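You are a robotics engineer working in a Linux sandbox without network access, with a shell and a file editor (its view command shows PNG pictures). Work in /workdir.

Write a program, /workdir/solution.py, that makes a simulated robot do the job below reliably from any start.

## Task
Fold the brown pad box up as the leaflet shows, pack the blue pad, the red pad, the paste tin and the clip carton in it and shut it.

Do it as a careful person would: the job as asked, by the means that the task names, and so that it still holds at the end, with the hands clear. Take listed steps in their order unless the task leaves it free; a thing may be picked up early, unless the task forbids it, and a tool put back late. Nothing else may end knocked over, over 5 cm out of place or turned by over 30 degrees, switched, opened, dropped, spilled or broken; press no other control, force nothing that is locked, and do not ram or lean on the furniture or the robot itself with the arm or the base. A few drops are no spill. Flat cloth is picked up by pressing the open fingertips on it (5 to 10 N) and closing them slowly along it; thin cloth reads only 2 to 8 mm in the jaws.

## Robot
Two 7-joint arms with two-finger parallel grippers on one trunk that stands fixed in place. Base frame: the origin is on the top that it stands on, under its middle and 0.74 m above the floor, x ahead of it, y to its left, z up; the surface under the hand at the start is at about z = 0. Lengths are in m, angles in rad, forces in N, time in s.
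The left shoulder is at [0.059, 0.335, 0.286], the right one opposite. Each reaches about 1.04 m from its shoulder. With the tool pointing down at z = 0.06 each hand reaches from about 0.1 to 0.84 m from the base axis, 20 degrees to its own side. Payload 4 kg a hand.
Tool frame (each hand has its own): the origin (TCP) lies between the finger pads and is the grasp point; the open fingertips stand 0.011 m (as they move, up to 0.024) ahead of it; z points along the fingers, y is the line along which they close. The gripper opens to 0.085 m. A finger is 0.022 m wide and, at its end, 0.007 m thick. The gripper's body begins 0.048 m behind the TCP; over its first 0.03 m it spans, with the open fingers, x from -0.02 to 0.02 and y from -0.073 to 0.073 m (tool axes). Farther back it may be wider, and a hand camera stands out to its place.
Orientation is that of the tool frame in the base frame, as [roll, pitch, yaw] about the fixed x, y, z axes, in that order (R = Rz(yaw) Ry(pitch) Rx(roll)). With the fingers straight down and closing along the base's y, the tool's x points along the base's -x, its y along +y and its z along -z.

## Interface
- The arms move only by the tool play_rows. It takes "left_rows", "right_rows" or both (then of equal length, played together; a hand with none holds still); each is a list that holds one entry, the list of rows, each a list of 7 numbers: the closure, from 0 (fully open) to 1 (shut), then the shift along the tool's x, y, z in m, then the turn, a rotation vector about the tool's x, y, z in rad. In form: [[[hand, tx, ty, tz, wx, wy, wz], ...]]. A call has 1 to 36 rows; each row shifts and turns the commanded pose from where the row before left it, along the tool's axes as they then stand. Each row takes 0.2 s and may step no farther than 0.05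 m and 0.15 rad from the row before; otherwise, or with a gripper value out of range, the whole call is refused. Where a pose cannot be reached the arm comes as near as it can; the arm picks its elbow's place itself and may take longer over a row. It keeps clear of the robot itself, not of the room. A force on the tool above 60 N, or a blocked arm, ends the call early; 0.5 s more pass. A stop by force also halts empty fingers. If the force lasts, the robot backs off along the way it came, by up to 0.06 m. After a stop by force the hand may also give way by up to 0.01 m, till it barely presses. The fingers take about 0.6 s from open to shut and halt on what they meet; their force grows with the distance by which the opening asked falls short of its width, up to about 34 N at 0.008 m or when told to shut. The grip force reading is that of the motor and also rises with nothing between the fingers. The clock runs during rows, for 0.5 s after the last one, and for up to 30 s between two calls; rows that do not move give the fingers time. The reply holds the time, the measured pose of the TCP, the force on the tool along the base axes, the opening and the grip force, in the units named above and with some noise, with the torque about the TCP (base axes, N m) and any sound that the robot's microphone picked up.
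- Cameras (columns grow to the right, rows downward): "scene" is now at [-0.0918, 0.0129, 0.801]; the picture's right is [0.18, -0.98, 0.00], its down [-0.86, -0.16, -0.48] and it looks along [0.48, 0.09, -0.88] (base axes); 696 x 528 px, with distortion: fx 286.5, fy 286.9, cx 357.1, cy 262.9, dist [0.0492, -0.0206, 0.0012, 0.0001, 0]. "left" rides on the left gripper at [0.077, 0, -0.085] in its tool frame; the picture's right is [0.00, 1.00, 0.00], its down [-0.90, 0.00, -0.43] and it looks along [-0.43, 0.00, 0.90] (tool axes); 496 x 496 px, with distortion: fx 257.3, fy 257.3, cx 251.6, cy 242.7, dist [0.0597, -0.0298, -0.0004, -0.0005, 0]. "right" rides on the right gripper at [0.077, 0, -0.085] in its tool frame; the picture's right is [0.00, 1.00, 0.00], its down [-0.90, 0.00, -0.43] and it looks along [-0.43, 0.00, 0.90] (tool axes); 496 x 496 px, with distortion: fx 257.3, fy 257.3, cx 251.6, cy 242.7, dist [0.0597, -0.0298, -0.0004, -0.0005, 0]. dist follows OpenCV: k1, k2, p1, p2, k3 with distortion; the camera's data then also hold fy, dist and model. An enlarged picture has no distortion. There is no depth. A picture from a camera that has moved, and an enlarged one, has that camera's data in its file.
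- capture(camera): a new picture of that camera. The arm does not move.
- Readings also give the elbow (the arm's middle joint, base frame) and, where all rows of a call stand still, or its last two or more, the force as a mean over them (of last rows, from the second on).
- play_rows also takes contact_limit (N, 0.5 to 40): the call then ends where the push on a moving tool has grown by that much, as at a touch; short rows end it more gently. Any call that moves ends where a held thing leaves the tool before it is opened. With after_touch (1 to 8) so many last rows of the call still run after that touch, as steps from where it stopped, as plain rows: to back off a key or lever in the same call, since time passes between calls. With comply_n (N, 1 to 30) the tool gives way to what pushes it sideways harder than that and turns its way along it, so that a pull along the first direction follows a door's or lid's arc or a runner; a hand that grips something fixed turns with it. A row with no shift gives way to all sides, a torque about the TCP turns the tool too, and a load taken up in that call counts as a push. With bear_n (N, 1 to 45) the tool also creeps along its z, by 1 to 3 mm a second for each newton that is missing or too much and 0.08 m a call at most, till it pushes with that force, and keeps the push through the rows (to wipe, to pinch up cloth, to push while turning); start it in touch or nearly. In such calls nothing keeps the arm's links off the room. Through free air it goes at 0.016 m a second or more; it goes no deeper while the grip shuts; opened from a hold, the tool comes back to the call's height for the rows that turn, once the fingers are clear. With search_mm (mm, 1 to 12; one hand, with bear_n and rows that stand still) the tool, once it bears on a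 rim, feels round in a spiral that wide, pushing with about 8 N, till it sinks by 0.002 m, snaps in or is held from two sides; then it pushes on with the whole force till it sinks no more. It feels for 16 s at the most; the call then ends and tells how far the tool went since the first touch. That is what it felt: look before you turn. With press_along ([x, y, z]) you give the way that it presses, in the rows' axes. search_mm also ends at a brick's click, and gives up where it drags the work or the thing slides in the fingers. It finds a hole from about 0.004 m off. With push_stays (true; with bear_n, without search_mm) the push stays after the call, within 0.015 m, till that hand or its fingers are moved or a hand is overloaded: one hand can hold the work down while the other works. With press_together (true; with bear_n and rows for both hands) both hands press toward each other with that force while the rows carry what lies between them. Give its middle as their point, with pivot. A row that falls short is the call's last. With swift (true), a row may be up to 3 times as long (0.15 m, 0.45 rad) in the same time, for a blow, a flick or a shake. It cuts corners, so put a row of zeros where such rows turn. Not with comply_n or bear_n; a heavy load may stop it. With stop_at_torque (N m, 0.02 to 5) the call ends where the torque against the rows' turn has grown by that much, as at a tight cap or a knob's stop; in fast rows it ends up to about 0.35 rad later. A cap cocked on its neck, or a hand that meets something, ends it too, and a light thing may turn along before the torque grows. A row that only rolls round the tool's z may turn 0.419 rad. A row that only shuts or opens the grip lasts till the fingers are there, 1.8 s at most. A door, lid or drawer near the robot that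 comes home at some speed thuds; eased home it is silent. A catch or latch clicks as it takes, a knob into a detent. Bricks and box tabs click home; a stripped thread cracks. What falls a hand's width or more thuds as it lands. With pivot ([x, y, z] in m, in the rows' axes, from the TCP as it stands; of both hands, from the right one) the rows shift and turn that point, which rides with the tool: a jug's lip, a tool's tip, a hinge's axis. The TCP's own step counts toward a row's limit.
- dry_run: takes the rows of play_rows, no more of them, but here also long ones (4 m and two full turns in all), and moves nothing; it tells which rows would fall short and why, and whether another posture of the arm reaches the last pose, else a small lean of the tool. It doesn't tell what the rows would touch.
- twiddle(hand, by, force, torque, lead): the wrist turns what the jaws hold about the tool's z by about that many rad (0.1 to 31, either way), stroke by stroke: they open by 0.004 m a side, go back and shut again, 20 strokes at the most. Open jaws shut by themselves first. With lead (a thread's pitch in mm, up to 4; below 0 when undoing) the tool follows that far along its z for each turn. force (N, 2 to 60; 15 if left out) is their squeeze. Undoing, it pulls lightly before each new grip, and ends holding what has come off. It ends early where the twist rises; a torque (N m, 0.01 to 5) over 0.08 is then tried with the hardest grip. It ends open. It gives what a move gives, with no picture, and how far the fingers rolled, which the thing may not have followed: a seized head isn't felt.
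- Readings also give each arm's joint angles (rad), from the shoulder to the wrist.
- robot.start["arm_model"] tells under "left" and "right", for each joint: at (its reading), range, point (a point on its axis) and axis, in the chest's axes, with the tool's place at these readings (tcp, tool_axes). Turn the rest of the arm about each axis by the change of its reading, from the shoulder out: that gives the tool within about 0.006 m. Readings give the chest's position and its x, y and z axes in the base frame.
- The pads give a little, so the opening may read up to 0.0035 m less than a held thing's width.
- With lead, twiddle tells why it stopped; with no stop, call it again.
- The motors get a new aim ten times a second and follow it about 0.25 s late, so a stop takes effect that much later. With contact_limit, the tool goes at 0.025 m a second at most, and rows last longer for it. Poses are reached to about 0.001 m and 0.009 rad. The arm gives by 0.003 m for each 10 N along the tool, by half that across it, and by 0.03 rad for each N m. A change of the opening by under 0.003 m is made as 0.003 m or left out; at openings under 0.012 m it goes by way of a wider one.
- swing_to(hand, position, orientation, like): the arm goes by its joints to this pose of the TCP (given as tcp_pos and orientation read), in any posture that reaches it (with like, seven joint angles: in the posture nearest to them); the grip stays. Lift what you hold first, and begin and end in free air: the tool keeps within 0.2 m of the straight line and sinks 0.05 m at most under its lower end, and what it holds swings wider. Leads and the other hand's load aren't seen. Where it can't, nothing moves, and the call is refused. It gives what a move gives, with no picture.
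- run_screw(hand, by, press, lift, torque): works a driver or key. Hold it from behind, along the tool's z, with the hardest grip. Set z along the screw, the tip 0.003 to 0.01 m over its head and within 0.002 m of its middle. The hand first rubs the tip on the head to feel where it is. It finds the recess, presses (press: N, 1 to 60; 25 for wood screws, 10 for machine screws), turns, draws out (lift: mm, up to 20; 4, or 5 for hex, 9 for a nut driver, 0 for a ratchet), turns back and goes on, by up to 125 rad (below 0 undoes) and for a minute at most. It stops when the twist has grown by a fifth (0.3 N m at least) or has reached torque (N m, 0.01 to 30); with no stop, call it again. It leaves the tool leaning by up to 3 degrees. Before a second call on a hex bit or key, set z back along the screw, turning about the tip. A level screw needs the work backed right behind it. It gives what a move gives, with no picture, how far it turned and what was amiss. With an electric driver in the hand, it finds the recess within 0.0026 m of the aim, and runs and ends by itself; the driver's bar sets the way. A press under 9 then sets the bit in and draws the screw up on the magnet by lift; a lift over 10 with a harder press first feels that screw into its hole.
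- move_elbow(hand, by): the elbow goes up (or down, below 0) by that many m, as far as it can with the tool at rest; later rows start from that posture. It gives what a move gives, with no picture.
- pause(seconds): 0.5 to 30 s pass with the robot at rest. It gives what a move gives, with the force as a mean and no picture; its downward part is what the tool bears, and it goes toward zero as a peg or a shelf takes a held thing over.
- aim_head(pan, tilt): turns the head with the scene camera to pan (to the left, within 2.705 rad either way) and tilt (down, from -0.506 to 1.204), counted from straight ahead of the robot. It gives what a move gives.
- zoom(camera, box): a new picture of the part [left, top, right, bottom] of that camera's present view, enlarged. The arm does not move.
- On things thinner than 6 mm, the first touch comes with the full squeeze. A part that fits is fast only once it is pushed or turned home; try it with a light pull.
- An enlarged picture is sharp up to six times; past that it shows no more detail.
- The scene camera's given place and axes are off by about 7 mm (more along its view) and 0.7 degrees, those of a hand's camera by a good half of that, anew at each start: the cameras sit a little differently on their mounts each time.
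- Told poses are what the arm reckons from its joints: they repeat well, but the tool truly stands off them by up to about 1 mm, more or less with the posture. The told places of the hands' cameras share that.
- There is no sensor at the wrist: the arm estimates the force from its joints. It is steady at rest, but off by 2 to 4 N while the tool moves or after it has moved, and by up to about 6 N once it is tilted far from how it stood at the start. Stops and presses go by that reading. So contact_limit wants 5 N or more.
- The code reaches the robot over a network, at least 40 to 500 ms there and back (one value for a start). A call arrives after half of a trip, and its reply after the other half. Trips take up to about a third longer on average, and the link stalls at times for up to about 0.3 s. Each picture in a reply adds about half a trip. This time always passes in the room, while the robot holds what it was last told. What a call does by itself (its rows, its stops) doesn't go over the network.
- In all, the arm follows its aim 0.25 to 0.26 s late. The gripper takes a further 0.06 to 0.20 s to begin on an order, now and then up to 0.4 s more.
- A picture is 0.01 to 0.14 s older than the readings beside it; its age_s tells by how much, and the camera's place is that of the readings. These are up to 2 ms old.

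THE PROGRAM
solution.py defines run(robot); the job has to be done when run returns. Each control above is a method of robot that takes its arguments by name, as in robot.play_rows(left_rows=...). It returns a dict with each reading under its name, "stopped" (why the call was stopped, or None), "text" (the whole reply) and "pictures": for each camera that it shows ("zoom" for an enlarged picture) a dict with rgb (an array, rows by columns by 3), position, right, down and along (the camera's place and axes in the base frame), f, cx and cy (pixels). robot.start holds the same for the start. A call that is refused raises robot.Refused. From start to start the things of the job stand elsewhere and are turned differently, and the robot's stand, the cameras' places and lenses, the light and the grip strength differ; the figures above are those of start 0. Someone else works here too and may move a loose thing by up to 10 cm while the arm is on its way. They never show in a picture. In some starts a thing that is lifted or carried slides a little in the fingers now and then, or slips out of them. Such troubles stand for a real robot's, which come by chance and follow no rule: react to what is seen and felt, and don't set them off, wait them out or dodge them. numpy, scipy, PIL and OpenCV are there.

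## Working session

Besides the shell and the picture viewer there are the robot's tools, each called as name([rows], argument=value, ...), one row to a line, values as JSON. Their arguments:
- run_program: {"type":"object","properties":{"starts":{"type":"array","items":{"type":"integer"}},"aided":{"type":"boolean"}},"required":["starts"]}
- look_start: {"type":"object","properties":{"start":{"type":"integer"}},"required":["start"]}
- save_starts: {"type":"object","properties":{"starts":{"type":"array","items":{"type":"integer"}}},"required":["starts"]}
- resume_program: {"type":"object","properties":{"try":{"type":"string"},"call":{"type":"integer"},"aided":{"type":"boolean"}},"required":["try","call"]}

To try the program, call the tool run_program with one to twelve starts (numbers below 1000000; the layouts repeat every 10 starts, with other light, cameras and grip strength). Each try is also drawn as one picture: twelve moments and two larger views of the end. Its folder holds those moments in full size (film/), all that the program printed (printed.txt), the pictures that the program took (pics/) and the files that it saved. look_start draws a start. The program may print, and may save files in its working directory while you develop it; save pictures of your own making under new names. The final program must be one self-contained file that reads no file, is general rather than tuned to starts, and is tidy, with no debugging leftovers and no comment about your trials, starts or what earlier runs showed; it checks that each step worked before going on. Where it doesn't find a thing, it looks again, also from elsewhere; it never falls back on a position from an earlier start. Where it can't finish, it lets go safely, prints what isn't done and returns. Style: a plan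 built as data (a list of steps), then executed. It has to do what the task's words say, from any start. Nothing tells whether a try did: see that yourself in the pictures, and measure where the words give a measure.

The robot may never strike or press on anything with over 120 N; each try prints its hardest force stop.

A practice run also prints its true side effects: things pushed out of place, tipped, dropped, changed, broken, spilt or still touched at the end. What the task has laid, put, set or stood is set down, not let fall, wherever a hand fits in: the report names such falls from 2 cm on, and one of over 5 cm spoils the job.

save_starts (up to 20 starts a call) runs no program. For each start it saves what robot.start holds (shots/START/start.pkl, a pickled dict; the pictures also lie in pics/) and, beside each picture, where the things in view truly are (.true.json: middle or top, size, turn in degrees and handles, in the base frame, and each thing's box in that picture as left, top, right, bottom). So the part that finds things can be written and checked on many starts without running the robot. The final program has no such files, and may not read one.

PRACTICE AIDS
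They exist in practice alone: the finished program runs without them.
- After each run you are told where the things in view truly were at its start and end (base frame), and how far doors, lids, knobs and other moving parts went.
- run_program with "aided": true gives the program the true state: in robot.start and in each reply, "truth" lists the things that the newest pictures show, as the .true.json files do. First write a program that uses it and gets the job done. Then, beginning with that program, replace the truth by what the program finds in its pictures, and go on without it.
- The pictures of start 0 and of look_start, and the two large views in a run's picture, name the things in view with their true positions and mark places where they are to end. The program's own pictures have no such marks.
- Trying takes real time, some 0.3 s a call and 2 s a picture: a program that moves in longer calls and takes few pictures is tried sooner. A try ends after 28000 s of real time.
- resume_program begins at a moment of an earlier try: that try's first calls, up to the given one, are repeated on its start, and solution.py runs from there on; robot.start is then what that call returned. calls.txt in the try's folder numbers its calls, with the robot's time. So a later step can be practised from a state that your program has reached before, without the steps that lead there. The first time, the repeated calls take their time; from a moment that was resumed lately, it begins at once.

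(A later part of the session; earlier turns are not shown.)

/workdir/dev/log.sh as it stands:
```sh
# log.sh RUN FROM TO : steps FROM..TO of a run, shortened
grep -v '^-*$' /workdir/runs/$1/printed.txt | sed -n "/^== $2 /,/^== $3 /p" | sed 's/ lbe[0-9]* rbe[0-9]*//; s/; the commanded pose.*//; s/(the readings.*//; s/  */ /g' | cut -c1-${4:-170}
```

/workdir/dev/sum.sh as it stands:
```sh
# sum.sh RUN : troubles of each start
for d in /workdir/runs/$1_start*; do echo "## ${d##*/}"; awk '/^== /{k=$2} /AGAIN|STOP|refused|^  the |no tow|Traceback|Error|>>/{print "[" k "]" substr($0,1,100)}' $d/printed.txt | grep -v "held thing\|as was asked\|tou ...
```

run_program(starts=[139,109,103,122,131,118], aided=true)

```text
start 139: the program ran to its end; ended at 1065 s after 674 calls; force stops 1, the hardest at 60 N; side effects: none; picture: runs/068_start139/film.png
truly, at the start (base frame, m): brown pad box middle [0.305, -0.03, 0.002], turned 75.0 degrees; blue pad middle [0.431, 0.267, 0.021], turned 99.0 degrees; brown pad box inside top [0.304, -0.029, 0.003], turned 75.0 degrees; red pad middle [0.354, 0.258, 0.021], turned 94.0 degrees; paste tin middle [0.275, 0.248, 0.023], turned 105.0 degrees; clip carton middle [0.201, 0.24, 0.023], turned 101.0 degrees; brown pad box front wall middle [0.388, -0.052, 0.002], turned to -0.0 degrees (shut 90.0, open 0.0); brown pad box right front ear middle [0.426, 0.084, 0.002], turned to -0.0 degrees (shut 90.0, open 0.0); brown pad box wall top middle [0.412, -0.058, 0.002], turned to -0.0 degrees (shut 90.0, open 0.0); brown pad box right side middle [0.341, 0.106, 0.002], turned to 0.0 degrees (shut 90.0, open 0.0); brown pad box inner wall middle [0.436, -0.064, 0.002], turned to -0.0 degrees (shut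 90.0, open 0.0); brown pad box back wall middle [0.222, -0.008, 0.002], turned to -0.0 degrees (shut 90.0, open 0.0); brown pad box right back ear middle [0.259, 0.128, 0.002], turned to 0.0 degrees (shut 90.0, open 0.0); brown pad box left front ear middle [0.355, -0.188, 0.002], turned to -0.0 degrees (shut 90.0, open 0.0); brown pad box left side middle [0.27, -0.166, 0.002], turned to 0.0 degrees (shut 90.0, open 0.0); brown pad box lid middle [0.145, 0.012, 0.002], turned to -0.0 degrees (shut 90.0, open 0.0)
truly, at the end (base frame, m): brown pad box middle [0.392, -0.202, 0.002], turned 47.0 degrees; brown pad box left front ear middle [0.374, -0.311, 0.023], turned to 89.5 degrees (shut 90.0, open 0.0); brown pad box wall top middle [0.437, -0.244, 0.045], turned to 81.5 degrees (shut 90.0, open 0.0); brown pad box left lid wing middle [0.312, -0.283, 0.031], turned to 95.5 degrees (shut 90.0, open 0.0); brown pad box right back ear middle [0.411, -0.091, 0.023], turned to 89.3 degrees (shut 90.0, open 0.0); brown pad box left side middle [0.311, -0.29, 0.023], turned to 89.1 degrees (shut 90.0, open 0.0); brown pad box lid flap middle [0.43, -0.238, 0.031], turned to 87.8 degrees (shut 90.0, open 0.0); brown pad box front wall middle [0.439, -0.246, 0.023], turned to 89.4 degrees (shut 90.0, open 0.0); brown pad box inner wall middle [0.434, -0.241, 0.025], turned to 97.4 degrees (shut 90.0, open 0.0); brown pad box lid middle [0.386, -0.197, 0.046], turned to 91.3 degrees (shut 90.0, open 0.0); brown pad box back wall middle [0.344, -0.158, 0.023], turned to 86.9 degrees (shut 90.0, open 0.0); brown pad box right lid wing middle [0.465, -0.117, 0.031], turned to 96.3 degrees (shut 90.0, open 0.0); pad kit board middle [0.315, 0.253, 0.006], turned 97.0 degrees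; brown pad box right side middle [0.473, -0.115, 0.023], turned to 88.8 degrees (shut 90.0, open 0.0); brown pad box left back ear middle [0.283, -0.231, 0.023], turned to 89.3 degrees (shut 90.0, open 0.0); beige shorts middle [0.222, -0.629, 0.036], its own corners (two of the hem, then the upper outer ends) [[0.272, -0.641, 0.001], [0.267, -0.524, 0.001], [0.156, -0.511, 0.004], [0.134, -0.66, 0.002]], the middle of its top edge [0.202, -0.553, 0.001], 17% lying open
truly, parts that move: brown pad box front wall turns from 90 (shut) to 0 (open) degrees: -0 at the start, -0.1 to 93.2 on the way, 89.4 at the end; brown pad box right front ear turns from 90 (shut) to 0 (open) degrees: -0 at the start, -65.6 to 155.6 on the way, 89.5 at the end; brown pad box wall top turns from 90 (shut) to 0 (open) degrees: -0 at the start, -0.1 to 121.1 on the way, 81.5 at the end; brown pad box right side turns from 90 (shut) to 0 (open) degrees: 0 at the start, 0 to 157.7 on the way, 88.8 at the end; brown pad box inner wall turns from 90 (shut) to 0 (open) degrees: -0 at the start, -7.6 to 108.6 on the way, 97.4 at the end; brown pad box back wall turns from 90 (shut) to 0 (open) degrees: -0 at the start, -0.2 to 90.6 on the way, 86.9 at the end; brown pad box right back ear turns from 90 (shut) to 0 (open) degrees: 0 at the start, -65.6 to 163.3 on the way, 89.3 at the end; brown pad box left front ear turns from 90 (shut) to 0 (open) degrees: -0 at the start, -59.9 to 147.7 on the way, 89.5 at the end
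 w0 | 0.392 -0.202 -43 #658 1038s
  work1741 B86 L80 T97 | lag [4 0 3] F [ 6 -2  7] w0 | 0.392 -0.202 -43 #659 1039s
  work1743 B86 L81 T94 | lag [0 0 2] F [-2 -3  5] w0 | 0.392 -0.202 -43 #661 1042s
  work1746 B87 L91 T88 | lag [2 0 5] F [ 1 -2  6] w0 | 0.392 -0.202 -43 #663 1045s
  work1747 B87 L91 T88 | lag [-1  0  0] F [ 1 -2 -1] w0 | 0.392 -0.202 -43 #664 1047s
   SEE 0.74 err [ 0.1  0.2 -0. ] moved 0.001 | [86, 93, 53, 59, 92] 332 | [86, 93, 55, 64, 80] 335 #669
  REST    B87 L91 T88 | lag [ 0  0 -1] F [ 0 -2  0] w0 | 0.392 -0.202 -43 #669 1049s
  END     F89 R82 I97 B87 L91 T88 lS89 rS89 lfe90 rfe90 lbe89 rbe89 lW96 rW96 | lag [ 0  0 -1] F [ 1 -4  0] w0 | 0.392 -0.202 -43 #674 1064s
---------------------------------------------------------------------------------------------------------------------------------------------------------------------------------------------------------------------------------------------------------------------------------------------------------------------------------------------------------------------------------------------------------------------------------------------------------------------------------------------------------------------------------------------------------------------------------------------------------------------------------------------------------------------------------------------------------------------------------------------------------------------------------------------------------------------------------------------------------------------------------------------------------------------------------------------------------------------------------------------------------------------------------------------------------------------------------------------------------------------------------------------------------------------------------------------------------------------------------------------------------------------------------------------------------------------------------------------------------------------------------------------------------------------------------------------------------------------------------------------------------------------------------------------------------------------------------------------------------------------------------------------------------------------------------------------------------------------------------------------------------------------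---------------------------------------------------------------------------------------------------

start 109: the program ran to its end; ended at 971 s after 671 calls; force stops 0; side effects: none; picture: runs/068_start109/film.png
truly, at the start (base frame, m): brown pad box middle [0.305, -0.03, 0.002], turned 75.0 degrees; blue pad middle [0.431, 0.266, 0.021], turned 99.0 degrees; brown pad box inside top [0.304, -0.029, 0.003], turned 75.0 degrees; red pad middle [0.354, 0.258, 0.021], turned 94.0 degrees; paste tin middle [0.275, 0.248, 0.023], turned 105.0 degrees; clip carton middle [0.201, 0.24, 0.023], turned 101.0 degrees; brown pad box front wall middle [0.388, -0.052, 0.002], turned to -0.0 degrees (shut 90.0, open 0.0); brown pad box wall top middle [0.412, -0.058, 0.002], turned to -0.0 degrees (shut 90.0, open 0.0); brown pad box inner wall middle [0.436, -0.064, 0.002], turned to -0.0 degrees (shut 90.0, open 0.0); brown pad box right front ear middle [0.426, 0.084, 0.002], turned to -0.0 degrees (shut 90.0, open 0.0); brown pad box right side middle [0.341, 0.106, 0.002], turned to 0.0 degrees (shut 90.0, open 0.0); brown pad box back wall middle [0.222, -0.008, 0.002], turned to -0.0 degrees (shut 90.0, open 0.0); brown pad box left front ear middle [0.355, -0.188, 0.002], turned to -0.0 degrees (shut 90.0, open 0.0); brown pad box left side middle [0.27, -0.166, 0.002], turned to 0.0 degrees (shut 90.0, open 0.0); brown pad box right back ear middle [0.259, 0.128, 0.002], turned to 0.0 degrees (shut 90.0, open 0.0); brown pad box left back ear middle [0.187, -0.144, 0.002], turned to 0.0 degrees (shut 90.0, open 0.0)
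truly, at the end (base frame, m): brown pad box middle [0.378, -0.182, 0.002], turned 44.0 degrees; brown pad box inside top [0.377, -0.18, 0.003], turned 44.0 degrees; brown pad box left front ear middle [0.355, -0.29, 0.024], turned to 89.5 degrees (shut 90.0, open 0.0); brown pad box wall top middle [0.421, -0.225, 0.045], turned to 80.9 degrees (shut 90.0, open 0.0); brown pad box back wall middle [0.333, -0.135, 0.023], turned to 86.8 degrees (shut 90.0, open 0.0); brown pad box left lid wing middle [0.295, -0.258, 0.032], turned to 93.8 degrees (shut 90.0, open 0.0); brown pad box lid flap middle [0.415, -0.219, 0.034], turned to 88.7 degrees (shut 90.0, open 0.0); brown pad box lid middle [0.373, -0.176, 0.048], turned to 90.0 degrees (shut 90.0, open 0.0); brown pad box right lid wing middle [0.457, -0.1, 0.032], turned to 94.5 degrees (shut 90.0, open 0.0); brown pad box front wall middle [0.423, -0.228, 0.023], turned to 89.4 degrees (shut 90.0, open 0.0); brown pad box left side middle [0.293, -0.265, 0.023], turned to 88.7 degrees (shut 90.0, open 0.0); brown pad box inner wall middle [0.418, -0.223, 0.025], turned to 98.0 degrees (shut 90.0, open 0.0); brown pad box right side middle [0.464, -0.098, 0.023], turned to 88.8 degrees (shut 90.0, open 0.0); pad kit board middle [0.315, 0.253, 0.006], turned 97.0 degrees; brown pad box left back ear middle [0.268, -0.205, 0.023], turned to 89.2 degrees (shut 90.0, open 0.0); beige shorts middle [0.222, -0.629, 0.036], its own corners (two of the hem, then the upper outer ends) [[0.272, -0.641, 0.001], [0.266, -0.524, 0.001], [0.156, -0.511, 0.004], [0.134, -0.66, 0.002]], the middle of its top edge [0.202, -0.553, 0.001], 17% lying open
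truly, parts that move: brown pad box front wall turns from 90 (shut) to 0 (open) degrees: -0 at the start, -0.1 to 93.3 on the way, 89.4 at the end; brown pad box wall top turns from 90 (shut) to 0 (open) degrees: -0 at the start, -0.1 to 124.5 on the way, 80.9 at the end; brown pad box inner wall turns from 90 (shut) to 0 (open) degrees: -0 at the start, -7.3 to 108.4 on the way, 98 at the end; brown pad box right front ear turns from 90 (shut) to 0 (open) degrees: -0 at the start, -55.9 to 154.4 on the way, 89.5 at the end; brown pad box right side turns from 90 (shut) to 0 (open) degrees: 0 at the start, 0 to 154.8 on the way, 88.8 at the end; brown pad box back wall turns from 90 (shut) to 0 (open) degrees: -0 at the start, -0.2 to 90.6 on the way, 86.8 at the end; brown pad box left front ear turns from 90 (shut) to 0 (open) degrees: -0 at the start, -60.1 to 147 on the way, 89.5 at the end; brown pad box left side turns from 90 (shut) to 0 (open) degrees: 0 at the start, 0 to 157.1 on the way, 88.7 at the end
k1741 B88 L76 T102 | lag [ 4 -1  3] F [ 9 -3  6] w0 | 0.378 -0.182 -46 #656 944s
  work1743 B85 L80 T95 | lag [1 0 3] F [-2  1  6] w0 | 0.378 -0.182 -46 #658 947s
  work1746 B87 L90 T89 | lag [3 0 4] F [2 0 6] w0 | 0.378 -0.182 -46 #660 950s
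  work1747 B87 L90 T89 | lag [-1 -1  0] F [0 0 0] w0 | 0.378 -0.182 -46 #661 951s
   SEE 0.70 err [ 1.   0.6 -0.4] moved 0.002 | [86, 94, 87, 100, 95] 254 | [86, 94, 110, 100, 96] 273 #666
  REST    B87 L90 T89 | lag [ 0 -1  0] F [ 0 -1  0] w0 | 0.378 -0.182 -46 #666 953s
   SEE 0.73 err [ 1.1  2.6 -0.7] moved 0.002 #671
  END     F89 R81 I98 B87 L90 T89 lS89 rS89 lfe90 rfe90 lbe89 rbe89 lW94 rW94 | lag [0 0 0] F [0 1 0] w0 | 0.378 -0.182 -45 #671 971s
------------------------------------------------------------------------------------------------------------------------------------------------------------------------------------------------------------------------------------------------------------------------------------------------------------------------------------------------------------------------------------------------------------------------------------------------------------------------------------------------------------------------------------------------------------------------------------------------------------------------------------------------------------------------------------------------------------------------------------------------------------------------------------------------------------------------------------------------------------------------------------------------------------------------------------------------------------------------------------------------------------------------------------------------------------------------------------------------------------------------------------------------------------------------------------------------------------------------------------------------------------------------------------------------------------------------------------------------------------------------------------------------------------------------------------------------------------------------------------------------------------------------------------------------------------------------------------------------------------------------------------------------------------------------------------------------------------------------------------------------------------------------------------------------------------------------------------------------------------------------

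start 103: the program ran to its end; ended at 1502 s after 877 calls; force stops 0; side effects: none; picture: runs/068_start103/film.png
truly, at the start (base frame, m): brown pad box middle [0.077, -0.128, 0.002], turned 51.0 degrees; blue pad middle [0.344, -0.049, 0.021], turned 51.0 degrees; brown pad box inside top [0.075, -0.126, 0.003], turned 51.0 degrees; red pad middle [0.286, 0.001, 0.021], turned 46.0 degrees; paste tin middle [0.226, 0.053, 0.023], turned 57.0 degrees; clip carton middle [0.169, 0.102, 0.023], turned 53.0 degrees; pad kit board middle [0.256, 0.027, 0.006], turned 49.0 degrees; brown pad box inner wall middle [0.182, -0.212, 0.002], turned to -0.0 degrees (shut 90.0, open 0.0); brown pad box right front ear middle [0.233, -0.073, 0.002], turned to -0.0 degrees (shut 90.0, open 0.0); brown pad box wall top middle [0.163, -0.197, 0.002], turned to -0.0 degrees (shut 90.0, open 0.0); brown pad box front wall middle [0.144, -0.181, 0.002], turned to -0.0 degrees (shut 90.0, open 0.0); brown pad box right side middle [0.165, -0.018, 0.002], turned to 0.0 degrees (shut 90.0, open 0.0)
truly, at the end (base frame, m): brown pad box middle [-0.178, -0.224, 0.002], turned 90.0 degrees; brown pad box inside top [-0.18, -0.224, 0.003], turned 90.0 degrees; brown pad box lid middle [-0.186, -0.223, 0.045], turned to 92.5 degrees (shut 90.0, open 0.0); brown pad box back wall middle [-0.244, -0.223, 0.023], turned to 87.0 degrees (shut 90.0, open 0.0); brown pad box right back ear middle [-0.239, -0.128, 0.023], turned to 89.4 degrees (shut 90.0, open 0.0); brown pad box left lid wing middle [-0.183, -0.337, 0.029], turned to 95.1 degrees (shut 90.0, open 0.0); brown pad box wall top middle [-0.117, -0.224, 0.045], turned to 81.3 degrees (shut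 90.0, open 0.0); brown pad box left side middle [-0.179, -0.343, 0.023], turned to 89.0 degrees (shut 90.0, open 0.0); brown pad box lid flap middle [-0.126, -0.224, 0.028], turned to 86.7 degrees (shut 90.0, open 0.0); brown pad box right lid wing middle [-0.182, -0.11, 0.029], turned to 93.1 degrees (shut 90.0, open 0.0); brown pad box inner wall middle [-0.121, -0.224, 0.025], turned to 97.7 degrees (shut 90.0, open 0.0); brown pad box right side middle [-0.177, -0.104, 0.023], turned to 89.0 degrees (shut 90.0, open 0.0); brown pad box front wall middle [-0.114, -0.224, 0.023], turned to 89.4 degrees (shut 90.0, open 0.0); pad kit board middle [0.256, 0.027, 0.006], turned 49.0 degrees; brown pad box right front ear middle [-0.117, -0.132, 0.023], turned to 89.5 degrees (shut 90.0, open 0.0); beige shorts middle [-0.429, -0.531, 0.036], its own corners (two of the hem, then the upper outer ends) [[-0.403, -0.575, 0.001], [-0.323, -0.488, 0.001], [-0.392, -0.401, 0.004], [-0.514, -0.49, 0.002]], the middle of its top edge [-0.39, -0.463, 0.001], 17% lying open
truly, parts that move: brown pad box inner wall turns from 90 (shut) to 0 (open) degrees: -0 at the start, -7.4 to 109.1 on the way, 97.7 at the end; brown pad box right front ear turns from 90 (shut) to 0 (open) degrees: -0 at the start, -22.5 to 146.8 on the way, 89.5 at the end; brown pad box wall top turns from 90 (shut) to 0 (open) degrees: -0 at the start, -0 to 122 on the way, 81.3 at the end; brown pad box front wall turns from 90 (shut) to 0 (open) degrees: -0 at the start, -0.1 to 93.9 on the way, 89.4 at the end; brown pad box right side turns from 90 (shut) to 0 (open) degrees: 0 at the start, 0 to 144.9 on the way, 89 at the end; brown pad box right back ear turns from 90 (shut) to 0 (open) degrees: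 0 at the start, -22.5 to 161.5 on the way, 89.4 at the end; brown pad box back wall turns from 90 (shut) to 0 (open) degrees: -0 at the start, -0.2 to 90.6 on the way, 87 at the end; brown pad box right lid wing turns from 90 (shut) to 0 (open) degrees: 0 at the start, 0 to 172 on the way, 93.1 at the end
75 -0.223 0 #861 1475s
  work1741 B86 L81 T94 | lag [6 0 2] F [9 6 7] w0 | -0.175 -0.223 0 #862 1476s
  work1743 B86 L81 T91 | lag [1 0 2] F [0 1 7] w0 | -0.178 -0.224 0 #864 1479s
  work1746 B87 L92 T87 | lag [2 0 2] F [ 3 -1  8] w0 | -0.178 -0.224 0 #866 1482s
  work1747 B87 L92 T87 | lag [ 0  1 -1] F [ 0  1 -2] w0 | -0.178 -0.224 0 #867 1483s
   SEE 0.74 err [-0.8 -0.8 -1. ] moved 0.006 | [88, 93, 87, 99, 105] 324 | [89, 92, 62, 90, 39] 342 | [89, 93, 62, 92, 38] 333 #872
  REST    B87 L92 T87 | lag [0 1 0] F [-2  1 -1] w0 | -0.178 -0.224 0 #872 1486s
  END     F89 R81 I98 B87 L92 T87 lS89 rS89 lfe90 rfe90 lbe89 rbe89 lW93 rW95 | lag [0 0 0] F [-1  0  0] w0 | -0.178 -0.224 -1 #877 1501s
-------------------------------------------------------------------------------------------------------------------------------------------------------------------------------------------------------------------------------------------------------------------------------------------------------------------------------------------------------------------------------------------------------------------------------------------------------------------------------------------------------------------------------------------------------------------------------------------------------------------------------------------------------------------------------------------------------------------------------------------------------------------------------------------------------------------------------------------------------------------------------------------------------------------------------------------------------------------------------------------------------------------------------------------------------------------------------------------------------------------------------------------------------------------------------------------------------------------------------------------------------------------------------------------------------------------------------------------------------------------------------------------------------------------------------------------------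-----------------------------------------------------------------------------------------------------------------------------------------------------------------------------------------------------------------------------------------------------------------------------------------------------------------------------------------------------------------------------------------------------------------------

start 122: the program ran to its end; ended at 1028 s after 667 calls; force stops 0; side effects: none; picture: runs/068_start122/film.png
truly, at the start (base frame, m): brown pad box middle [0.294, -0.037, 0.002], turned 79.0 degrees; blue pad middle [0.418, 0.28, 0.021], turned 90.0 degrees; brown pad box inside top [0.293, -0.037, 0.003], turned 79.0 degrees; red pad middle [0.341, 0.283, 0.021], turned 85.0 degrees; paste tin middle [0.261, 0.285, 0.023], turned 96.0 degrees; clip carton middle [0.186, 0.288, 0.023], turned 92.0 degrees; brown pad box front wall middle [0.379, -0.053, 0.002], turned to -0.0 degrees (shut 90.0, open 0.0); brown pad box wall top middle [0.403, -0.058, 0.002], turned to -0.0 degrees (shut 90.0, open 0.0); brown pad box inner wall middle [0.427, -0.062, 0.002], turned to -0.0 degrees (shut 90.0, open 0.0); brown pad box right front ear middle [0.407, 0.085, 0.002], turned to -0.0 degrees (shut 90.0, open 0.0); brown pad box right side middle [0.32, 0.101, 0.002], turned to 0.0 degrees (shut 90.0, open 0.0); brown pad box back wall middle [0.21, -0.021, 0.002], turned to -0.0 degrees (shut 90.0, open 0.0); brown pad box right back ear middle [0.237, 0.117, 0.002], turned to 0.0 degrees (shut 90.0, open 0.0); brown pad box left front ear middle [0.355, -0.191, 0.002], turned to -0.0 degrees (shut 90.0, open 0.0); brown pad box left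 side middle [0.268, -0.175, 0.002], turned to 0.0 degrees (shut 90.0, open 0.0); pad kit board middle [0.301, 0.284, 0.006], turned 88.0 degrees
truly, at the end (base frame, m): brown pad box middle [0.393, -0.214, 0.002], turned 45.0 degrees; brown pad box inside top [0.392, -0.213, 0.003], turned 45.0 degrees; brown pad box left front ear middle [0.371, -0.322, 0.024], turned to 89.5 degrees (shut 90.0, open 0.0); brown pad box wall top middle [0.436, -0.257, 0.045], turned to 81.5 degrees (shut 90.0, open 0.0); brown pad box left lid wing middle [0.311, -0.291, 0.032], turned to 94.2 degrees (shut 90.0, open 0.0); brown pad box lid flap middle [0.431, -0.251, 0.033], turned to 88.6 degrees (shut 90.0, open 0.0); brown pad box left side middle [0.309, -0.298, 0.023], turned to 88.7 degrees (shut 90.0, open 0.0); brown pad box front wall middle [0.439, -0.259, 0.023], turned to 89.4 degrees (shut 90.0, open 0.0); brown pad box inner wall middle [0.434, -0.254, 0.025], turned to 97.5 degrees (shut 90.0, open 0.0); brown pad box lid middle [0.388, -0.209, 0.048], turned to 90.2 degrees (shut 90.0, open 0.0); pad kit board middle [0.301, 0.284, 0.006], turned 88.0 degrees; brown pad box right back ear middle [0.417, -0.103, 0.023], turned to 89.2 degrees (shut 90.0, open 0.0); brown pad box left back ear middle [0.283, -0.238, 0.023], turned to 89.2 degrees (shut 90.0, open 0.0); brown pad box right front ear middle [0.502, -0.191, 0.024], turned to 89.5 degrees (shut 90.0, open 0.0); beige shorts middle [0.222, -0.629, 0.036], its own corners (two of the hem, then the upper outer ends) [[0.272, -0.641, 0.001], [0.266, -0.524, 0.001], [0.156, -0.511, 0.004], [0.134, -0.66, 0.002]], the middle of its top edge [0.202, -0.553, 0.001], 17% lying open; brown pad box right lid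 wing middle [0.471, -0.131, 0.032], turned to 94.6 degrees (shut 90.0, open 0.0)
truly, parts that move: brown pad box front wall turns from 90 (shut) to 0 (open) degrees: -0 at the start, -0.1 to 93.4 on the way, 89.4 at the end; brown pad box wall top turns from 90 (shut) to 0 (open) degrees: -0 at the start, -0.1 to 125.4 on the way, 81.5 at the end; brown pad box inner wall turns from 90 (shut) to 0 (open) degrees: -0 at the start, -7.5 to 108.3 on the way, 97.5 at the end; brown pad box right front ear turns from 90 (shut) to 0 (open) degrees: -0 at the start, -52.6 to 154.8 on the way, 89.5 at the end; brown pad box right side turns from 90 (shut) to 0 (open) degrees: 0 at the start, 0 to 153.8 on the way, 88.6 at the end; brown pad box back wall turns from 90 (shut) to 0 (open) degrees: -0 at the start, -0.2 to 90.6 on the way, 86.8 at the end; brown pad box right back ear turns from 90 (shut) to 0 (open) degrees: 0 at the start, -52.6 to 162.2 on the way, 89.2 at the end; brown pad box left front ear turns from 90 (shut) to 0 (open) degrees: -0 at the start, -60 to 147.4 on the way, 89.5 at the end
 -45 #651 1002s
  work1741 B88 L76 T102 | lag [4 0 3] F [6 0 7] w0 | 0.393 -0.214 -45 #652 1003s
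  work1743 B86 L81 T95 | lag [0 0 3] F [-1  0  4] w0 | 0.393 -0.214 -45 #654 1005s
  work1746 B87 L90 T89 | lag [3 0 5] F [ 2 -1  7] w0 | 0.393 -0.214 -45 #656 1008s
  work1747 B87 L90 T89 | lag [0 0 0] F [ 1  0 -3] w0 | 0.393 -0.214 -45 #657 1010s
   SEE 0.72 err [ 0.2  1.2 -0.7] moved 0.002 | [86, 92, 87, 98, 96] 294 | [87, 91, -48, 107, 95] 285 | [86, 92, 43, 62, 96] 301 #662
  REST    B87 L90 T89 | lag [0 1 0] F [-1 -1  0] w0 | 0.393 -0.214 -45 #662 1012s
  END     F89 R82 I98 B87 L90 T89 lS89 rS89 lfe90 rfe90 lbe89 rbe89 lW95 rW94 | lag [0 0 0] F [-1  0  1] w0 | 0.393 -0.214 -44 #667 1027s
----------------------------------------------------------------------------------------------------------------------------------------------------------------------------------------------------------------------------------------------------------------------------------------------------------------------------------------------------------------------------------------------------------------------------------------------------------------------------------------------------------------------------------------------------------------------------------------------------------------------------------------------------------------------------------------------------------------------------------------------------------------------------------------------------------------------------------------------------------------------------------------------------------------------------------------------------------------------------------------------------------------------------------------------------------------------------------------------------------------------------------------------------------------------------------------------------------------------------------------------------------------------------------------------------------------------------------------------------------------------------------------------------------------------------------------------------------------------------------------------------------------------------------------------------------------------------------------------------------------------------------------------------------------------------------------------------------------------------------------------------------------------------------------------------------------------------------------------------------------------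--

start 131: the program ran to its end; ended at 1311 s after 663 calls; force stops 0; side effects: none; picture: runs/068_start131/film.png
truly, at the start (base frame, m): brown pad box middle [0.333, -0.024, 0.002], turned 72.0 degrees; blue pad middle [0.421, 0.281, 0.021], turned 91.0 degrees; brown pad box inside top [0.332, -0.023, 0.003], turned 72.0 degrees; red pad middle [0.344, 0.282, 0.021], turned 86.0 degrees; paste tin middle [0.265, 0.282, 0.023], turned 97.0 degrees; clip carton middle [0.19, 0.283, 0.023], turned 93.0 degrees; brown pad box front wall middle [0.415, -0.05, 0.002], turned to -0.0 degrees (shut 90.0, open 0.0); brown pad box right side middle [0.376, 0.11, 0.002], turned to 0.0 degrees (shut 90.0, open 0.0); brown pad box wall top middle [0.439, -0.057, 0.002], turned to -0.0 degrees (shut 90.0, open 0.0); brown pad box right front ear middle [0.46, 0.083, 0.002], turned to -0.0 degrees (shut 90.0, open 0.0); brown pad box inner wall middle [0.462, -0.065, 0.002], turned to -0.0 degrees (shut 90.0, open 0.0); brown pad box back wall middle [0.252, 0.002, 0.002], turned to -0.0 degrees (shut 90.0, open 0.0); brown pad box right back ear middle [0.295, 0.136, 0.002], turned to 0.0 degrees (shut 90.0, open 0.0); pad kit board middle [0.305, 0.282, 0.006], turned 89.0 degrees; brown pad box left side middle [0.291, -0.158, 0.002], turned to 0.0 degrees (shut 90.0, open 0.0); brown pad box lid middle [0.175, 0.027, 0.002], turned to -0.0 degrees (shut 90.0, open 0.0)
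truly, at the end (base frame, m): brown pad box middle [0.374, -0.198, 0.002], turned 45.0 degrees; brown pad box inside top [0.372, -0.197, 0.003], turned 45.0 degrees; brown pad box wall top middle [0.417, -0.241, 0.045], turned to 80.9 degrees (shut 90.0, open 0.0); brown pad box lid flap middle [0.411, -0.235, 0.03], turned to 87.6 degrees (shut 90.0, open 0.0); brown pad box left front ear middle [0.352, -0.306, 0.023], turned to 89.5 degrees (shut 90.0, open 0.0); brown pad box front wall middle [0.419, -0.244, 0.023], turned to 89.4 degrees (shut 90.0, open 0.0); brown pad box inner wall middle [0.414, -0.239, 0.025], turned to 98.1 degrees (shut 90.0, open 0.0); brown pad box lid middle [0.368, -0.193, 0.046], turned to 91.6 degrees (shut 90.0, open 0.0); brown pad box left lid wing middle [0.291, -0.275, 0.03], turned to 97.6 degrees (shut 90.0, open 0.0); brown pad box left side middle [0.29, -0.282, 0.023], turned to 89.9 degrees (shut 90.0, open 0.0); brown pad box left back ear middle [0.264, -0.222, 0.023], turned to 89.3 degrees (shut 90.0, open 0.0); brown pad box back wall middle [0.327, -0.152, 0.023], turned to 86.9 degrees (shut 90.0, open 0.0); brown pad box right lid wing middle [0.45, -0.116, 0.03], turned to 98.3 degrees (shut 90.0, open 0.0); brown pad box right side middle [0.458, -0.114, 0.023], turned to 89.1 degrees (shut 90.0, open 0.0); pad kit board middle [0.305, 0.282, 0.006], turned 89.0 degrees
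truly, parts that move: brown pad box front wall turns from 90 (shut) to 0 (open) degrees: -0 at the start, -0 to 92.4 on the way, 89.4 at the end; brown pad box right side turns from 90 (shut) to 0 (open) degrees: 0 at the start, 0 to 149.8 on the way, 89.1 at the end; brown pad box wall top turns from 90 (shut) to 0 (open) degrees: -0 at the start, -0.1 to 120.1 on the way, 80.9 at the end; brown pad box right front ear turns from 90 (shut) to 0 (open) degrees: -0 at the start, -38.8 to 155.7 on the way, 89.5 at the end; brown pad box inner wall turns from 90 (shut) to 0 (open) degrees: -0 at the start, -7.1 to 108 on the way, 98.1 at the end; brown pad box back wall turns from 90 (shut) to 0 (open) degrees: -0 at the start, -0.2 to 90.6 on the way, 86.9 at the end; brown pad box right back ear turns from 90 (shut) to 0 (open) degrees: 0 at the start, -38.7 to 162.3 on the way, 89.3 at the end; brown pad box left side turns from 90 (shut) to 0 (open) degrees: 0 at the start, 0 to 156.9 on the way, 89.9 at the end
  2] F [9 0 4] w0 | 0.376 -0.201 -45 #647 1278s
  work1741 B87 L77 T101 | lag [4 0 1] F [7 1 2] w0 | 0.376 -0.201 -45 #648 1279s
  work1743 B86 L81 T91 | lag [0 0 2] F [-2  3  5] w0 | 0.374 -0.198 -45 #650 1283s
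  work1746 B87 L92 T88 | lag [3 0 3] F [2 2 4] w0 | 0.374 -0.198 -45 #652 1286s
  work1747 B87 L92 T88 | lag [ 0 -1  0] F [ 1  2 -1] w0 | 0.374 -0.198 -45 #653 1288s
   SEE 0.79 err [ 0.5  0.1 -0.2] moved 0.004 | [90, 90, 62, 59, 94] 403 | [88, 91, 57, 58, 95] 405 #658
  REST    B87 L92 T88 | lag [-1 -1 -1] F [2 2 0] w0 | 0.374 -0.198 -45 #658 1291s
  END     F89 R81 I98 B87 L92 T88 lS89 rS90 lfe90 rfe90 lbe89 rbe89 lW98 rW98 | lag [0 0 0] F [1 0 0] w0 | 0.374 -0.198 -45 #663 1309s
------------------------------------------------------------------------------------------------------------------------------------------------------------------------------------------------------------------------------------------------------------------------------------------------------------------------------------------------------------------------------------------------------------------------------------------------------------------------------------------------------------------------------------------------------------------------------------------------------------------------------------------------------------------------------------------------------------------------------------------------------------------------------------------------------------------------------------------------------------------------------------------------------------------------------------------------------------------------------------------------------------------------------------------------------------------------------------------------------------------------------------------------------------------------------------------------------------------------------------------------------------------------------------------------------------------------------------------------------------------------------------------------------------------------------------------------------------------------------------------------------------------------------------------------------------------------------------------------------------------------------------------------------------------------------------------------------------------------------------------------------------------------------------------------------------------------------------------------------------------------

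start 118: the program ran to its end; ended at 1799 s after 1032 calls; force stops 0; side effects: none; picture: runs/068_start118/film.png
truly, at the start (base frame, m): brown pad box middle [0.072, -0.135, 0.002], turned 48.0 degrees; blue pad middle [0.359, -0.025, 0.021], turned 52.0 degrees; brown pad box inside top [0.071, -0.134, 0.003], turned 48.0 degrees; red pad middle [0.3, 0.024, 0.021], turned 47.0 degrees; paste tin middle [0.239, 0.075, 0.023], turned 58.0 degrees; clip carton middle [0.181, 0.123, 0.023], turned 54.0 degrees; pad kit board middle [0.27, 0.05, 0.006], turned 50.0 degrees; brown pad box right front ear middle [0.232, -0.09, 0.002], turned to -0.0 degrees (shut 90.0, open 0.0); brown pad box right side middle [0.167, -0.031, 0.002], turned to 0.0 degrees (shut 90.0, open 0.0); brown pad box right back ear middle [0.104, 0.026, 0.002], turned to 0.0 degrees (shut 90.0, open 0.0)
truly, at the end (base frame, m): brown pad box middle [-0.179, -0.179, 0.002], turned 134.0 degrees; brown pad box inside top [-0.18, -0.18, 0.003], turned 134.0 degrees; beige shorts middle [-0.429, -0.531, 0.036], its own corners (two of the hem, then the upper outer ends) [[-0.403, -0.575, 0.001], [-0.323, -0.488, 0.001], [-0.392, -0.401, 0.004], [-0.513, -0.491, 0.002]], the middle of its top edge [-0.39, -0.464, 0.001], 17% lying open; brown pad box back wall middle [-0.226, -0.224, 0.023], turned to 87.2 degrees (shut 90.0, open 0.0); pad kit board middle [0.27, 0.05, 0.006], turned 50.0 degrees; brown pad box wall top middle [-0.135, -0.136, 0.045], turned to 81.2 degrees (shut 90.0, open 0.0); brown pad box lid middle [-0.184, -0.184, 0.043], turned to 94.4 degrees (shut 90.0, open 0.0); brown pad box left lid wing middle [-0.104, -0.263, 0.027],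 turned to 95.8 degrees (shut 90.0, open 0.0); brown pad box left side middle [-0.097, -0.264, 0.023], turned to 89.5 degrees (shut 90.0, open 0.0); brown pad box front wall middle [-0.133, -0.134, 0.023], turned to 89.4 degrees (shut 90.0, open 0.0); brown pad box inner wall middle [-0.138, -0.139, 0.025], turned to 97.8 degrees (shut 90.0, open 0.0); brown pad box lid flap middle [-0.141, -0.142, 0.024], turned to 85.1 degrees (shut 90.0, open 0.0); brown pad box right back ear middle [-0.289, -0.153, 0.023], turned to 89.3 degrees (shut 90.0, open 0.0); brown pad box right front ear middle [-0.199, -0.07, 0.023], turned to 89.5 degrees (shut 90.0, open 0.0); brown pad box right lid wing middle [-0.261, -0.101, 0.027], turned to 96.4 degrees (shut 90.0, open 0.0); brown pad box right side middle [-0.262, -0.093, 0.023], turned to 89.7 degrees (shut 90.0, open 0.0)
truly, parts that move: brown pad box right front ear turns from 90 (shut) to 0 (open) degrees: -0 at the start, -56.1 to 147.3 on the way, 89.5 at the end; brown pad box right side turns from 90 (shut) to 0 (open) degrees: 0 at the start, 0 to 154.5 on the way, 89.7 at the end; brown pad box right back ear turns from 90 (shut) to 0 (open) degrees: 0 at the start, -56.1 to 163.7 on the way, 89.3 at the end; brown pad box front wall turns from 90 (shut) to 0 (open) degrees: -0 at the start, -0.1 to 93.6 on the way, 89.4 at the end; brown pad box wall top turns from 90 (shut) to 0 (open) degrees: -0 at the start, -0.1 to 123.2 on the way, 81.2 at the end; brown pad box inner wall turns from 90 (shut) to 0 (open) degrees: -0 at the start, -6.9 to 107.8 on the way, 97.8 at the end; brown pad box back wall turns from 90 (shut) to 0 (open) degrees: -0 at the start, -0.2 to 90.6 on the way, 87.2 at the end; brown pad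 box right lid wing turns from 90 (shut) to 0 (open) degrees: 0 at the start, 0 to 172 on the way, 96.4 at the end
0 | -0.173 -0.174 45 #1015 1768s
  work1741 B86 L82 T109 | lag [ 0 -1  3] F [17  0 10] w0 | -0.174 -0.174 45 #1016 1769s
  work1743 B86 L82 T91 | lag [0 0 1] F [-1  0  2] w0 | -0.179 -0.179 43 #1018 1772s
  work1746 B87 L94 T85 | lag [1 1 0] F [0 2 3] w0 | -0.179 -0.179 44 #1020 1775s
  work1747 B87 L94 T85 | lag [0 0 0] F [ 0  0 -2] w0 | -0.179 -0.179 44 #1021 1777s
   SEE 0.83 err [-0.6 -0.2  0. ] moved 0.014 | [90, 92, 87, 113, 105] 509 | [92, 92, 87, 86, 91] 497 #1026
  REST    B87 L94 T85 | lag [0 0 0] F [ 0  2 -2] w0 | -0.179 -0.179 44 #1026 1779s
  END     F89 R81 I98 B87 L94 T85 lS90 rS90 lfe90 rfe90 lbe89 rbe89 lW96 rW96 | lag [0 0 0] F [ 2  1 -1] w0 | -0.179 -0.179 44 #1032 1798s
--------------------------------------------------------------------------------------------------------------------------------------------------------------------------------------------------------------------------------------------------------------------------------------------------------------------------------------------------------------------------------------------------------------------------------------------------------------------------------------------------------------------------------------------------------------------------------------------------------------------------------------------------------------------------------------------------------------------------------------------------------------------------------------------------------------------------------------------------------------------------------------------------------------------------------------------------------------------------------------------------------------------------------------------------------------------------------------------------------------------------------------------------------------------------------------------------------------------------------------------------------------------------------------------------------------------------------------------------------------------------------------------------------------------------------------------------------------------------------------------------------------------------------------------------------------------------------------------------------------------------------------------------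----------------------------------------------------------------------------------------------------------------------------------------------------------------------------------------------------------------------
```

```bash
cd /workdir; sh dev/sum.sh 068; grep -n -B6 -A10 "STOP.*force\|STOP.*60" runs/068_start139/printed.txt | cut -c1-200 | head -60
```

```text
## 068_start103
44 [12] refused swing_to 
## 068_start109
1 [12] AGAIN
## 068_start118
1 [] no tow 7 [-0.2 -0.275 -1.833] [ 0.275 0.025 -0.785]
4 [] >> left hand out of reach, approached as far as the arm can: row (row: the arm would meet th
2 [] refused swing_to 
1 [] >> left hand out of reach, approached as far as the arm can: row (row: the arm would meet th
1 [17] >> left hand out of reach, approached as far as the arm can: row (row: the arm would meet th
## 068_start122
6 [1] refused swing_to 
1 [12] AGAIN
## 068_start131
6 [0] refused swing_to 
## 068_start139
1 [] STOP stopped in row (right hand): the force on the tool passed its limit at 60 N (the readings
6 [1] refused swing_to 
1 [14] the red pad slipped out of the fingers
1 [15] the paste tin slipped out of the fingers
12-places 1.839378302512955 53 301 65s [0.  0.  0.3 0.  0.  0.  0.  0.  0.  0.  0.  0.  0.  0.  0.  0.  0.  0. ]
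13-   from 0 [  0.375  -0.2   -45.003]
14-slide [ 0.304 -0.029  6.027] -> [ 0.375 -0.2    5.498] [('left', (-0.14, 0)), ('right', (0.135, -0.09))] 0.7
15-   swing off like by 0.15 [ 1.372  0.075  0.141  2.101 -0.021  0.97   1.62 ] [ 1.234  0.073 -0.011  2.102 -0.003  0.965  1.594]
16-  sett1333  | lag [0 0 0] F [ 1 -2  1] w0 | 0.305 -0.030 -15 #41 117s
17-  sett1333  | lag [-1  0 -1] F [-1 -1  2] w0 | 0.305 -0.030 -15 #43 120s
18:   STOP stopped in row 20 (right hand): the force on the tool passed its limit at 60 N (the readings are from after the stop); the commanded pose is now the measured one
19-  drag     | lag [0 0 0] F [ 0 -2  1] w0 | 0.359 -0.132 -31 #46 129s
20-  drag     | lag [0 0 0] F [1 0 1] w0 | 0.359 -0.132 -31 #46 129s
21-  a fingertip caught on the bench
22-   SEE 0.85 err [-1.2 -0.8  0.2] moved 0.171 #51
23-slide [ 0.358 -0.132  5.746] -> [ 0.375 -0.2    5.498] [('left', (-0.2, 0.09)), ('right', (0.135, -0.09))] 0.3
24-  sett1333  | lag [0 0 0] F [ 2 -1  1] w0 | 0.359 -0.132 -31 #59 144s
25-  sett1333  | lag [ 0  0 -1] F [1 0 1] w0 | 0.359 -0.132 -31 #61 146s
26-  drag     | lag [-2 -1  4] F [-5 -3 10] w0 | 0.380 -0.191 -42 #63 152s
27-  drag     | lag [-1  2  4] F [-2  2  9] w0 | 0.380 -0.191 -42 #63 152s
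28-   SEE 0.85 err [-1.7 -1.  -0. ] moved 0.020 #68
--
216-== 13 pack the blue pad #449
217-   THING blue r0.15 ['0.89', '0.89', '0.28'] [-1. -3. -5.] 2 #452
218-   THING blue r0.03 ['0.90', '0.90', '0.90'] [-5. -5.  0.] 5 #453
219-   left 0.4 [-0.028 -0.054]
220-   SEE 0.75 err [-2.2 -0.1 -0.2] moved 0.001 #460
221-   THING blue r0.02 ['0.71', '0.71', '0.71'] [-0. -1.  0.] -1 #460
222:   STOP stopped in row 13 (left hand): the force on the tool changed by as much as was asked; the commanded pose now lies on the row's line, as far along as the tool got
223-   floor 0.0120   touch   B22 T46 | lag [0 0 0] F [-1 -3  2] w62 | 0.392 -0.203 -43 #462 755s
224-   THING blue r0.02 ['0.66', '0.66', '0.13'] [-3. -2. -0.] 10 #464
225-  grip    B22 T46 | lag [-1 -1  0] F [ 2 -1 -1] w45 | 0.392 -0.203 -43 #466 759s
226-   SEE 0.73 err [-2.1 -0.4 -0.2] moved 0.001 #470
227-   THING blue r0.03 ['0.66', '0.64', '0.15'] [-2. -1. -1.] 3 #470
228-   in hand [0.41  0.438 0.   ]
229-  down 0.0030 B22 T46 | lag [0 0 4] F [-1 -2  5] w45 | 0.392 -0.203 -43 #472 776s
230-   THING blue r0.15 ['0.83', '0.82', '0.82'] [-4.  1.  4.] 1 #480
231-   THING blue r0.03 ['0.82', '0.81', '0.81'] [-2.  0. -1.] 5 #481
232-   packed [-0.03  -0.053  0.002] -445
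233-== 14 pack the red pad #481
234-   THING red  r0.15 ['0.89', '0.89', '0.89'] [ 1. -1. -5.] -0 #484
235-   THING red  r0.03 ['0.90', '0.90', '0.89'] [-2. -3.  0.] -0 #485
236-   right 0.4 [-0.028  0.054]
237-   SEE 0.71 err [-3.1 -0.8 -0.5] moved 0.003 #492
238-   THING red  r0.02 ['0.78', '0.78', '0.78'] [2. 0. 0.] -0 #492
239:   STOP stopped in row 13 (right hand): the force on the tool changed by as much as was asked; the commanded pose now lies on the row's line, as far along as the tool got
240-   floor 0.0120   touch   B22 T46 | lag [0 0 0] F [ 1 -2  2] w63 | 0.392 -0.203 -43 #494 809s
241-   THING red  r0.02 ['0.68', '0.68', '0.15'] [ 1.  0. -0.] -4 #496
242-  grip    B22 T46 | lag [ 0 -1  0] F [ 1  0 -1] w45 | 0.392 -0.203 -43 #498 813s
243-   STOP stopped in row 12 (right hand): the held thing left the tool; the commanded pose is now the measured one
244-  the red pad slipped out of the fingers
245-   THING red  r0.15 ['0.90', '0.76', '0.76'] [-8. -4.  7.] 2 #506
246-   THING red  r0.03 ['0.90', '0.90', '0.89'] [-5. -2.  2.] 2 #507
247-   left 0.3 [-0.028  0.054]
248-   SEE 0.73 err [-2.3 -0.4 -0.4] moved 0.001 #513
249-   THING red  r0.02 ['0.74', '0.74', '0.74'] [-0. -1.  2.] -0 #513
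250:   STOP stopped in row 17 (left hand): the force on the tool changed by as much as was asked; the commanded pose now lies on the row's line, as far along as the tool got
251-   floor -0.0000   touch   B22 T46 | lag [0 0 0] F [0 0 3] w62 | 0.392 -0.203 -43 #515 841s
252-   THING red  r0.02 ['0.69', '0.68', '0.16'] [-1. -0.  0.] 4 #517
253-  grip    B22 T46 | lag [0 0 0] F [ 1 -2  1] w45 | 0.392 -0.203 -43 #519 845s
254-   SEE 0.68 err [-2.5 -0.4 -0.4] moved 0.000 #522
255-   THING red  r0.03 ['0.66', '0.64', '0.15'] [-2. -1.  1.] 3 #522
256-   in hand [1.873 1.123 0.   ]
257-  down 0.0034 B22 T46 | lag [ 0 -1  4] F [-2 -3  5] w45 | 0.392 -0.203 -43 #524 859s
```

```bash
cd /workdir; sh dev/log.sh 068_start103 12 13 230 | awk '!/refused/' | awk '/room/{c++; if(c>5) next} {print}' | head -40; sh dev/log.sh 068_start122 12 13 200 | grep -v "refused\|room"; sed -n 40,47p runs/068_start139/calls.txt | cut -c1-250
```

```text
== 12 raise the back wall #496
 costs ['3.5', '3.5', '7.1']
 right z[ 0.71 -0.1 -0.7 ] x[-0.7 -0.1 -0.7] -1 c1.7 left z[-0. -0.47 -0.88] x[-0. -0.9 0.5] (0, 0) c1.1
 swing off like by 0.40 [-1.731 0.009 -0.309 1.913 0.082 1.574 0.096] [-1.332 -0.004 0.094 1.923 0.079 1.576 0.102]
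 room [ 0.099 -0.003] [ 2.812 0.154 -0.101 1.648 0.014 1.339 -0.297] [ 2.639 1.083 -0.396 1.045 0.006 1.781 -0.295]
 room [ 0.06 -0.003] [ 2.704 0.625 -0.288 1.344 0.03 1.562 -0.316] [ 2.639 1.083 -0.396 1.045 0.006 1.781 -0.295]
 room [ 0.06 -0.003] [ 2.704 0.625 -0.288 1.344 0.03 1.562 -0.316] [ 2.639 1.083 -0.396 1.045 0.006 1.781 -0.295]
 room [ 0.026 -0.003] [ 2.662 0.859 -0.367 1.192 0.033 1.674 -0.318] [ 2.639 1.083 -0.396 1.045 0.006 1.781 -0.295]
 room [ 0.026 -0.003] [ 2.662 0.859 -0.367 1.192 0.033 1.674 -0.318] [ 2.639 1.083 -0.396 1.045 0.006 1.781 -0.295]
 costs ['3.3', '4.0', '6.7']
 right z[ 0.71 -0.1 -0.7 ] x[0.7 0.1 0.7] -1 c1.4 left z[-0. -0.47 -0.88] x[-0. -0.9 0.5] (0, 0) c1.2
 costs ['4.1', '4.4', '5.5']
 right z[ 0.71 -0.1 -0.7 ] x[0.7 0.1 0.7] -1 c2.2 left z[-0.45 -0.45 -0.77] x[-0.5 -0.5 0.6] (-0.04, 0.035) c1.3
 costs ['4.1', '4.9', '5.6']
 right z[ 0.71 -0.1 -0.7 ] x[-0.7 -0.1 -0.7] -1 c2.4 left z[-0. -0.47 -0.88] x[ 1. -0. 0.] (0, 0) c1.0
 sett1333 T46 | lag [0 0 0] F [0 2 0] w0 | -0.148 -0.255 -30 #630 1129s
 work1564 T46 | lag [0 1 0] F [1 3 0] w45 | -0.148 -0.255 -30 #637 1136s
 work1565 T46 | lag [0 1 0] F [1 3 1] w3 | -0.148 -0.256 -30 #638 1139s
 work1566 B69 L-5 T46 | lag [ 1 -1 -1] F [ -1 -3 -14] w3 | -0.149 -0.257 -30 #639 1142s
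 work1567 B44 L-4 T46 | lag [ 2 -1 2] F [ 2 -1 -6] w3 | -0.149 -0.257 -30 #640 1143s
 SEE 0.78 err [ 0.4 -1.2 -0.2] moved 0.001 | [25, 0, 46, 101, 96] 385 | [22, 4, 45, 96, 97] 406 | [25, 0, 47, 99, 100] 391 #646
 REST B25 T46 | lag [0 0 0] F [-1 1 -2] w41 | -0.148 -0.255 -30 #646 1147s
== 13 pack the blue pad #646
== 12 raise the back wall #435
 costs ['2.0', '2.0', '2.0']
 right z[ 0.57 -0.11 -0.81] x[0.8 0.1 0.6] -1 c1.3 left z[-0.18 -0.18 -0.97] x[ 0.7 0.7 -0.3] (-0.04, 0) c0.4
 sett1333 T46 | lag [-1 0 0] F [-2 0 0] w0 | 0.390 -0.210 -45 #443 688s
 SEE 0.63 err [-1.4 -0.9 -0.9] moved 0.003 #449
 work1564 T46 | lag [ 0 -1 0] F [ 0 -1 1] w46 | 0.391 -0.211 -45 #450 694s
 work1565 T46 | lag [ 1 -1 0] F [ 1 -3 1] w3 | 0.392 -0.212 -45 #451 701s
 STOP stopped in row 13 (right hand): the held thing left the tool
 work1566 B9 L-2 T46 | lag [-1 0 0] F [0 1 0] w0 | 0.393 -0.213 -45 #453 706s
 work1567 B9 L-2 T46 | lag [ 0 -1 0] F [1 0 0] w0 | 0.393 -0.213 -45 #454 708s
 SEE 0.72 err [-1.1 -0.9 -0.2] moved 0.004 | [8, 0, 48, 98, 95] 327 | [8, 0, 50, 101, 95] 328 #460
 REST B10 L-2 T46 | lag [0 0 0] F [0 0 0] w40 | 0.392 -0.212 -45 #460 711s
 AGAIN
 costs ['2.0', '2.1', '2.1']
 right z[ 0.42 -0.13 -0.9 ] x[-0.9 -0.1 -0.4] -1 c1.3 left z[-0. -0.26 -0.97] x[ 1. -0. 0.] (-0.04, 0) c0.4
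 sett1333 B10 L-2 T46 | lag [ 0 0 -1] F [ 0 -1 1] w0 | 0.392 -0.212 -45 #469 743s
 SEE 0.66 err [-2.4 -0.2 -0.1] moved 0.002 #475
 work1564 B6 L-2 T46 | lag [ 1 -1 0] F [1 0 1] w46 | 0.394 -0.215 -46 #476 750s
 work1565 B6 L-3 T46 | lag [ 1 -1 0] F [ 1 -2 1] w3 | 0.394 -0.216 -46 #477 753s
 work1566 B68 L-2 T46 | lag [-2 -2 0] F [-5 -1 1] w3 | 0.396 -0.217 -46 #478 756s
 work1567 B44 L-3 T46 | lag [ 1 -2 -1] F [ 3 -3 -5] w3 | 0.396 -0.217 -46 #479 757s
 SEE 0.74 err [-1.3 -0.5 -1.3] moved 0.002 | [25, 0, 46, 101, 95] 325 | [25, 0, 46, 100, 95] 328 | [25, 0, 46, 100, 95] 305 #485
 REST B24 T46 | lag [ 0 -1 0] F [0 0 0] w41 | 0.394 -0.214 -44 #485 761s
== 13 pack the blue pad #485
40 115.4 s zoom
41 117.3 s play_rows
42 118.4 s play_rows
43 119.8 s play_rows
44 120.9 s play_rows
45 121.7 s play_rows
46 129.1 s play_rows
47 130.4 s play_rows
```

```bash
cd /workdir; ls dev | head -100; ls dev/*.png | grep -i leaf; ls runs | head -20; cat start0/pics/000_scene.json | head -40
```

```text
e1.py
e2.py
e3.py
e4.py
e5.py
e6.py
e7.py
e8.py
e9.py
ed.py
env.py
fake.py
folds.py
kin.py
ksim.py
lib0.py
log.sh
m.png
maps.py
mk.sh
mkres.py
model.py
mont.py
pano.py
pano2.py
pano3.py
place.py
place2.py
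place3.py
place4.py
prim.py
probe.py
scenes.png
search.py
search2.py
sum.sh
t.py
v10.py
v11.py
v6.py
v8.py
vis.py
002_start6
003_start8
004_start8
005_start4
006_start4
007_start4
008_start4
009_start4
010_start4
011_start4
012_start4
013_start4
014_start7
015_start4
016_start4
017_start0
018_start0
019_start0
020_start0
021_start0
{"position": [-0.0918, 0.0129, 0.801], "right": [0.1849, -0.9828, 0.0], "down": [-0.8599, -0.1618, -0.4842], "along": [0.4758, 0.0895, -0.875], "f": 286.5, "cx": 357.1, "cy": 262.9, "fy": 286.9, "dist": [0.0492, -0.0206, 0.0012, 0.0001, 0], "model": "radial", "age_s": 0.085}
```

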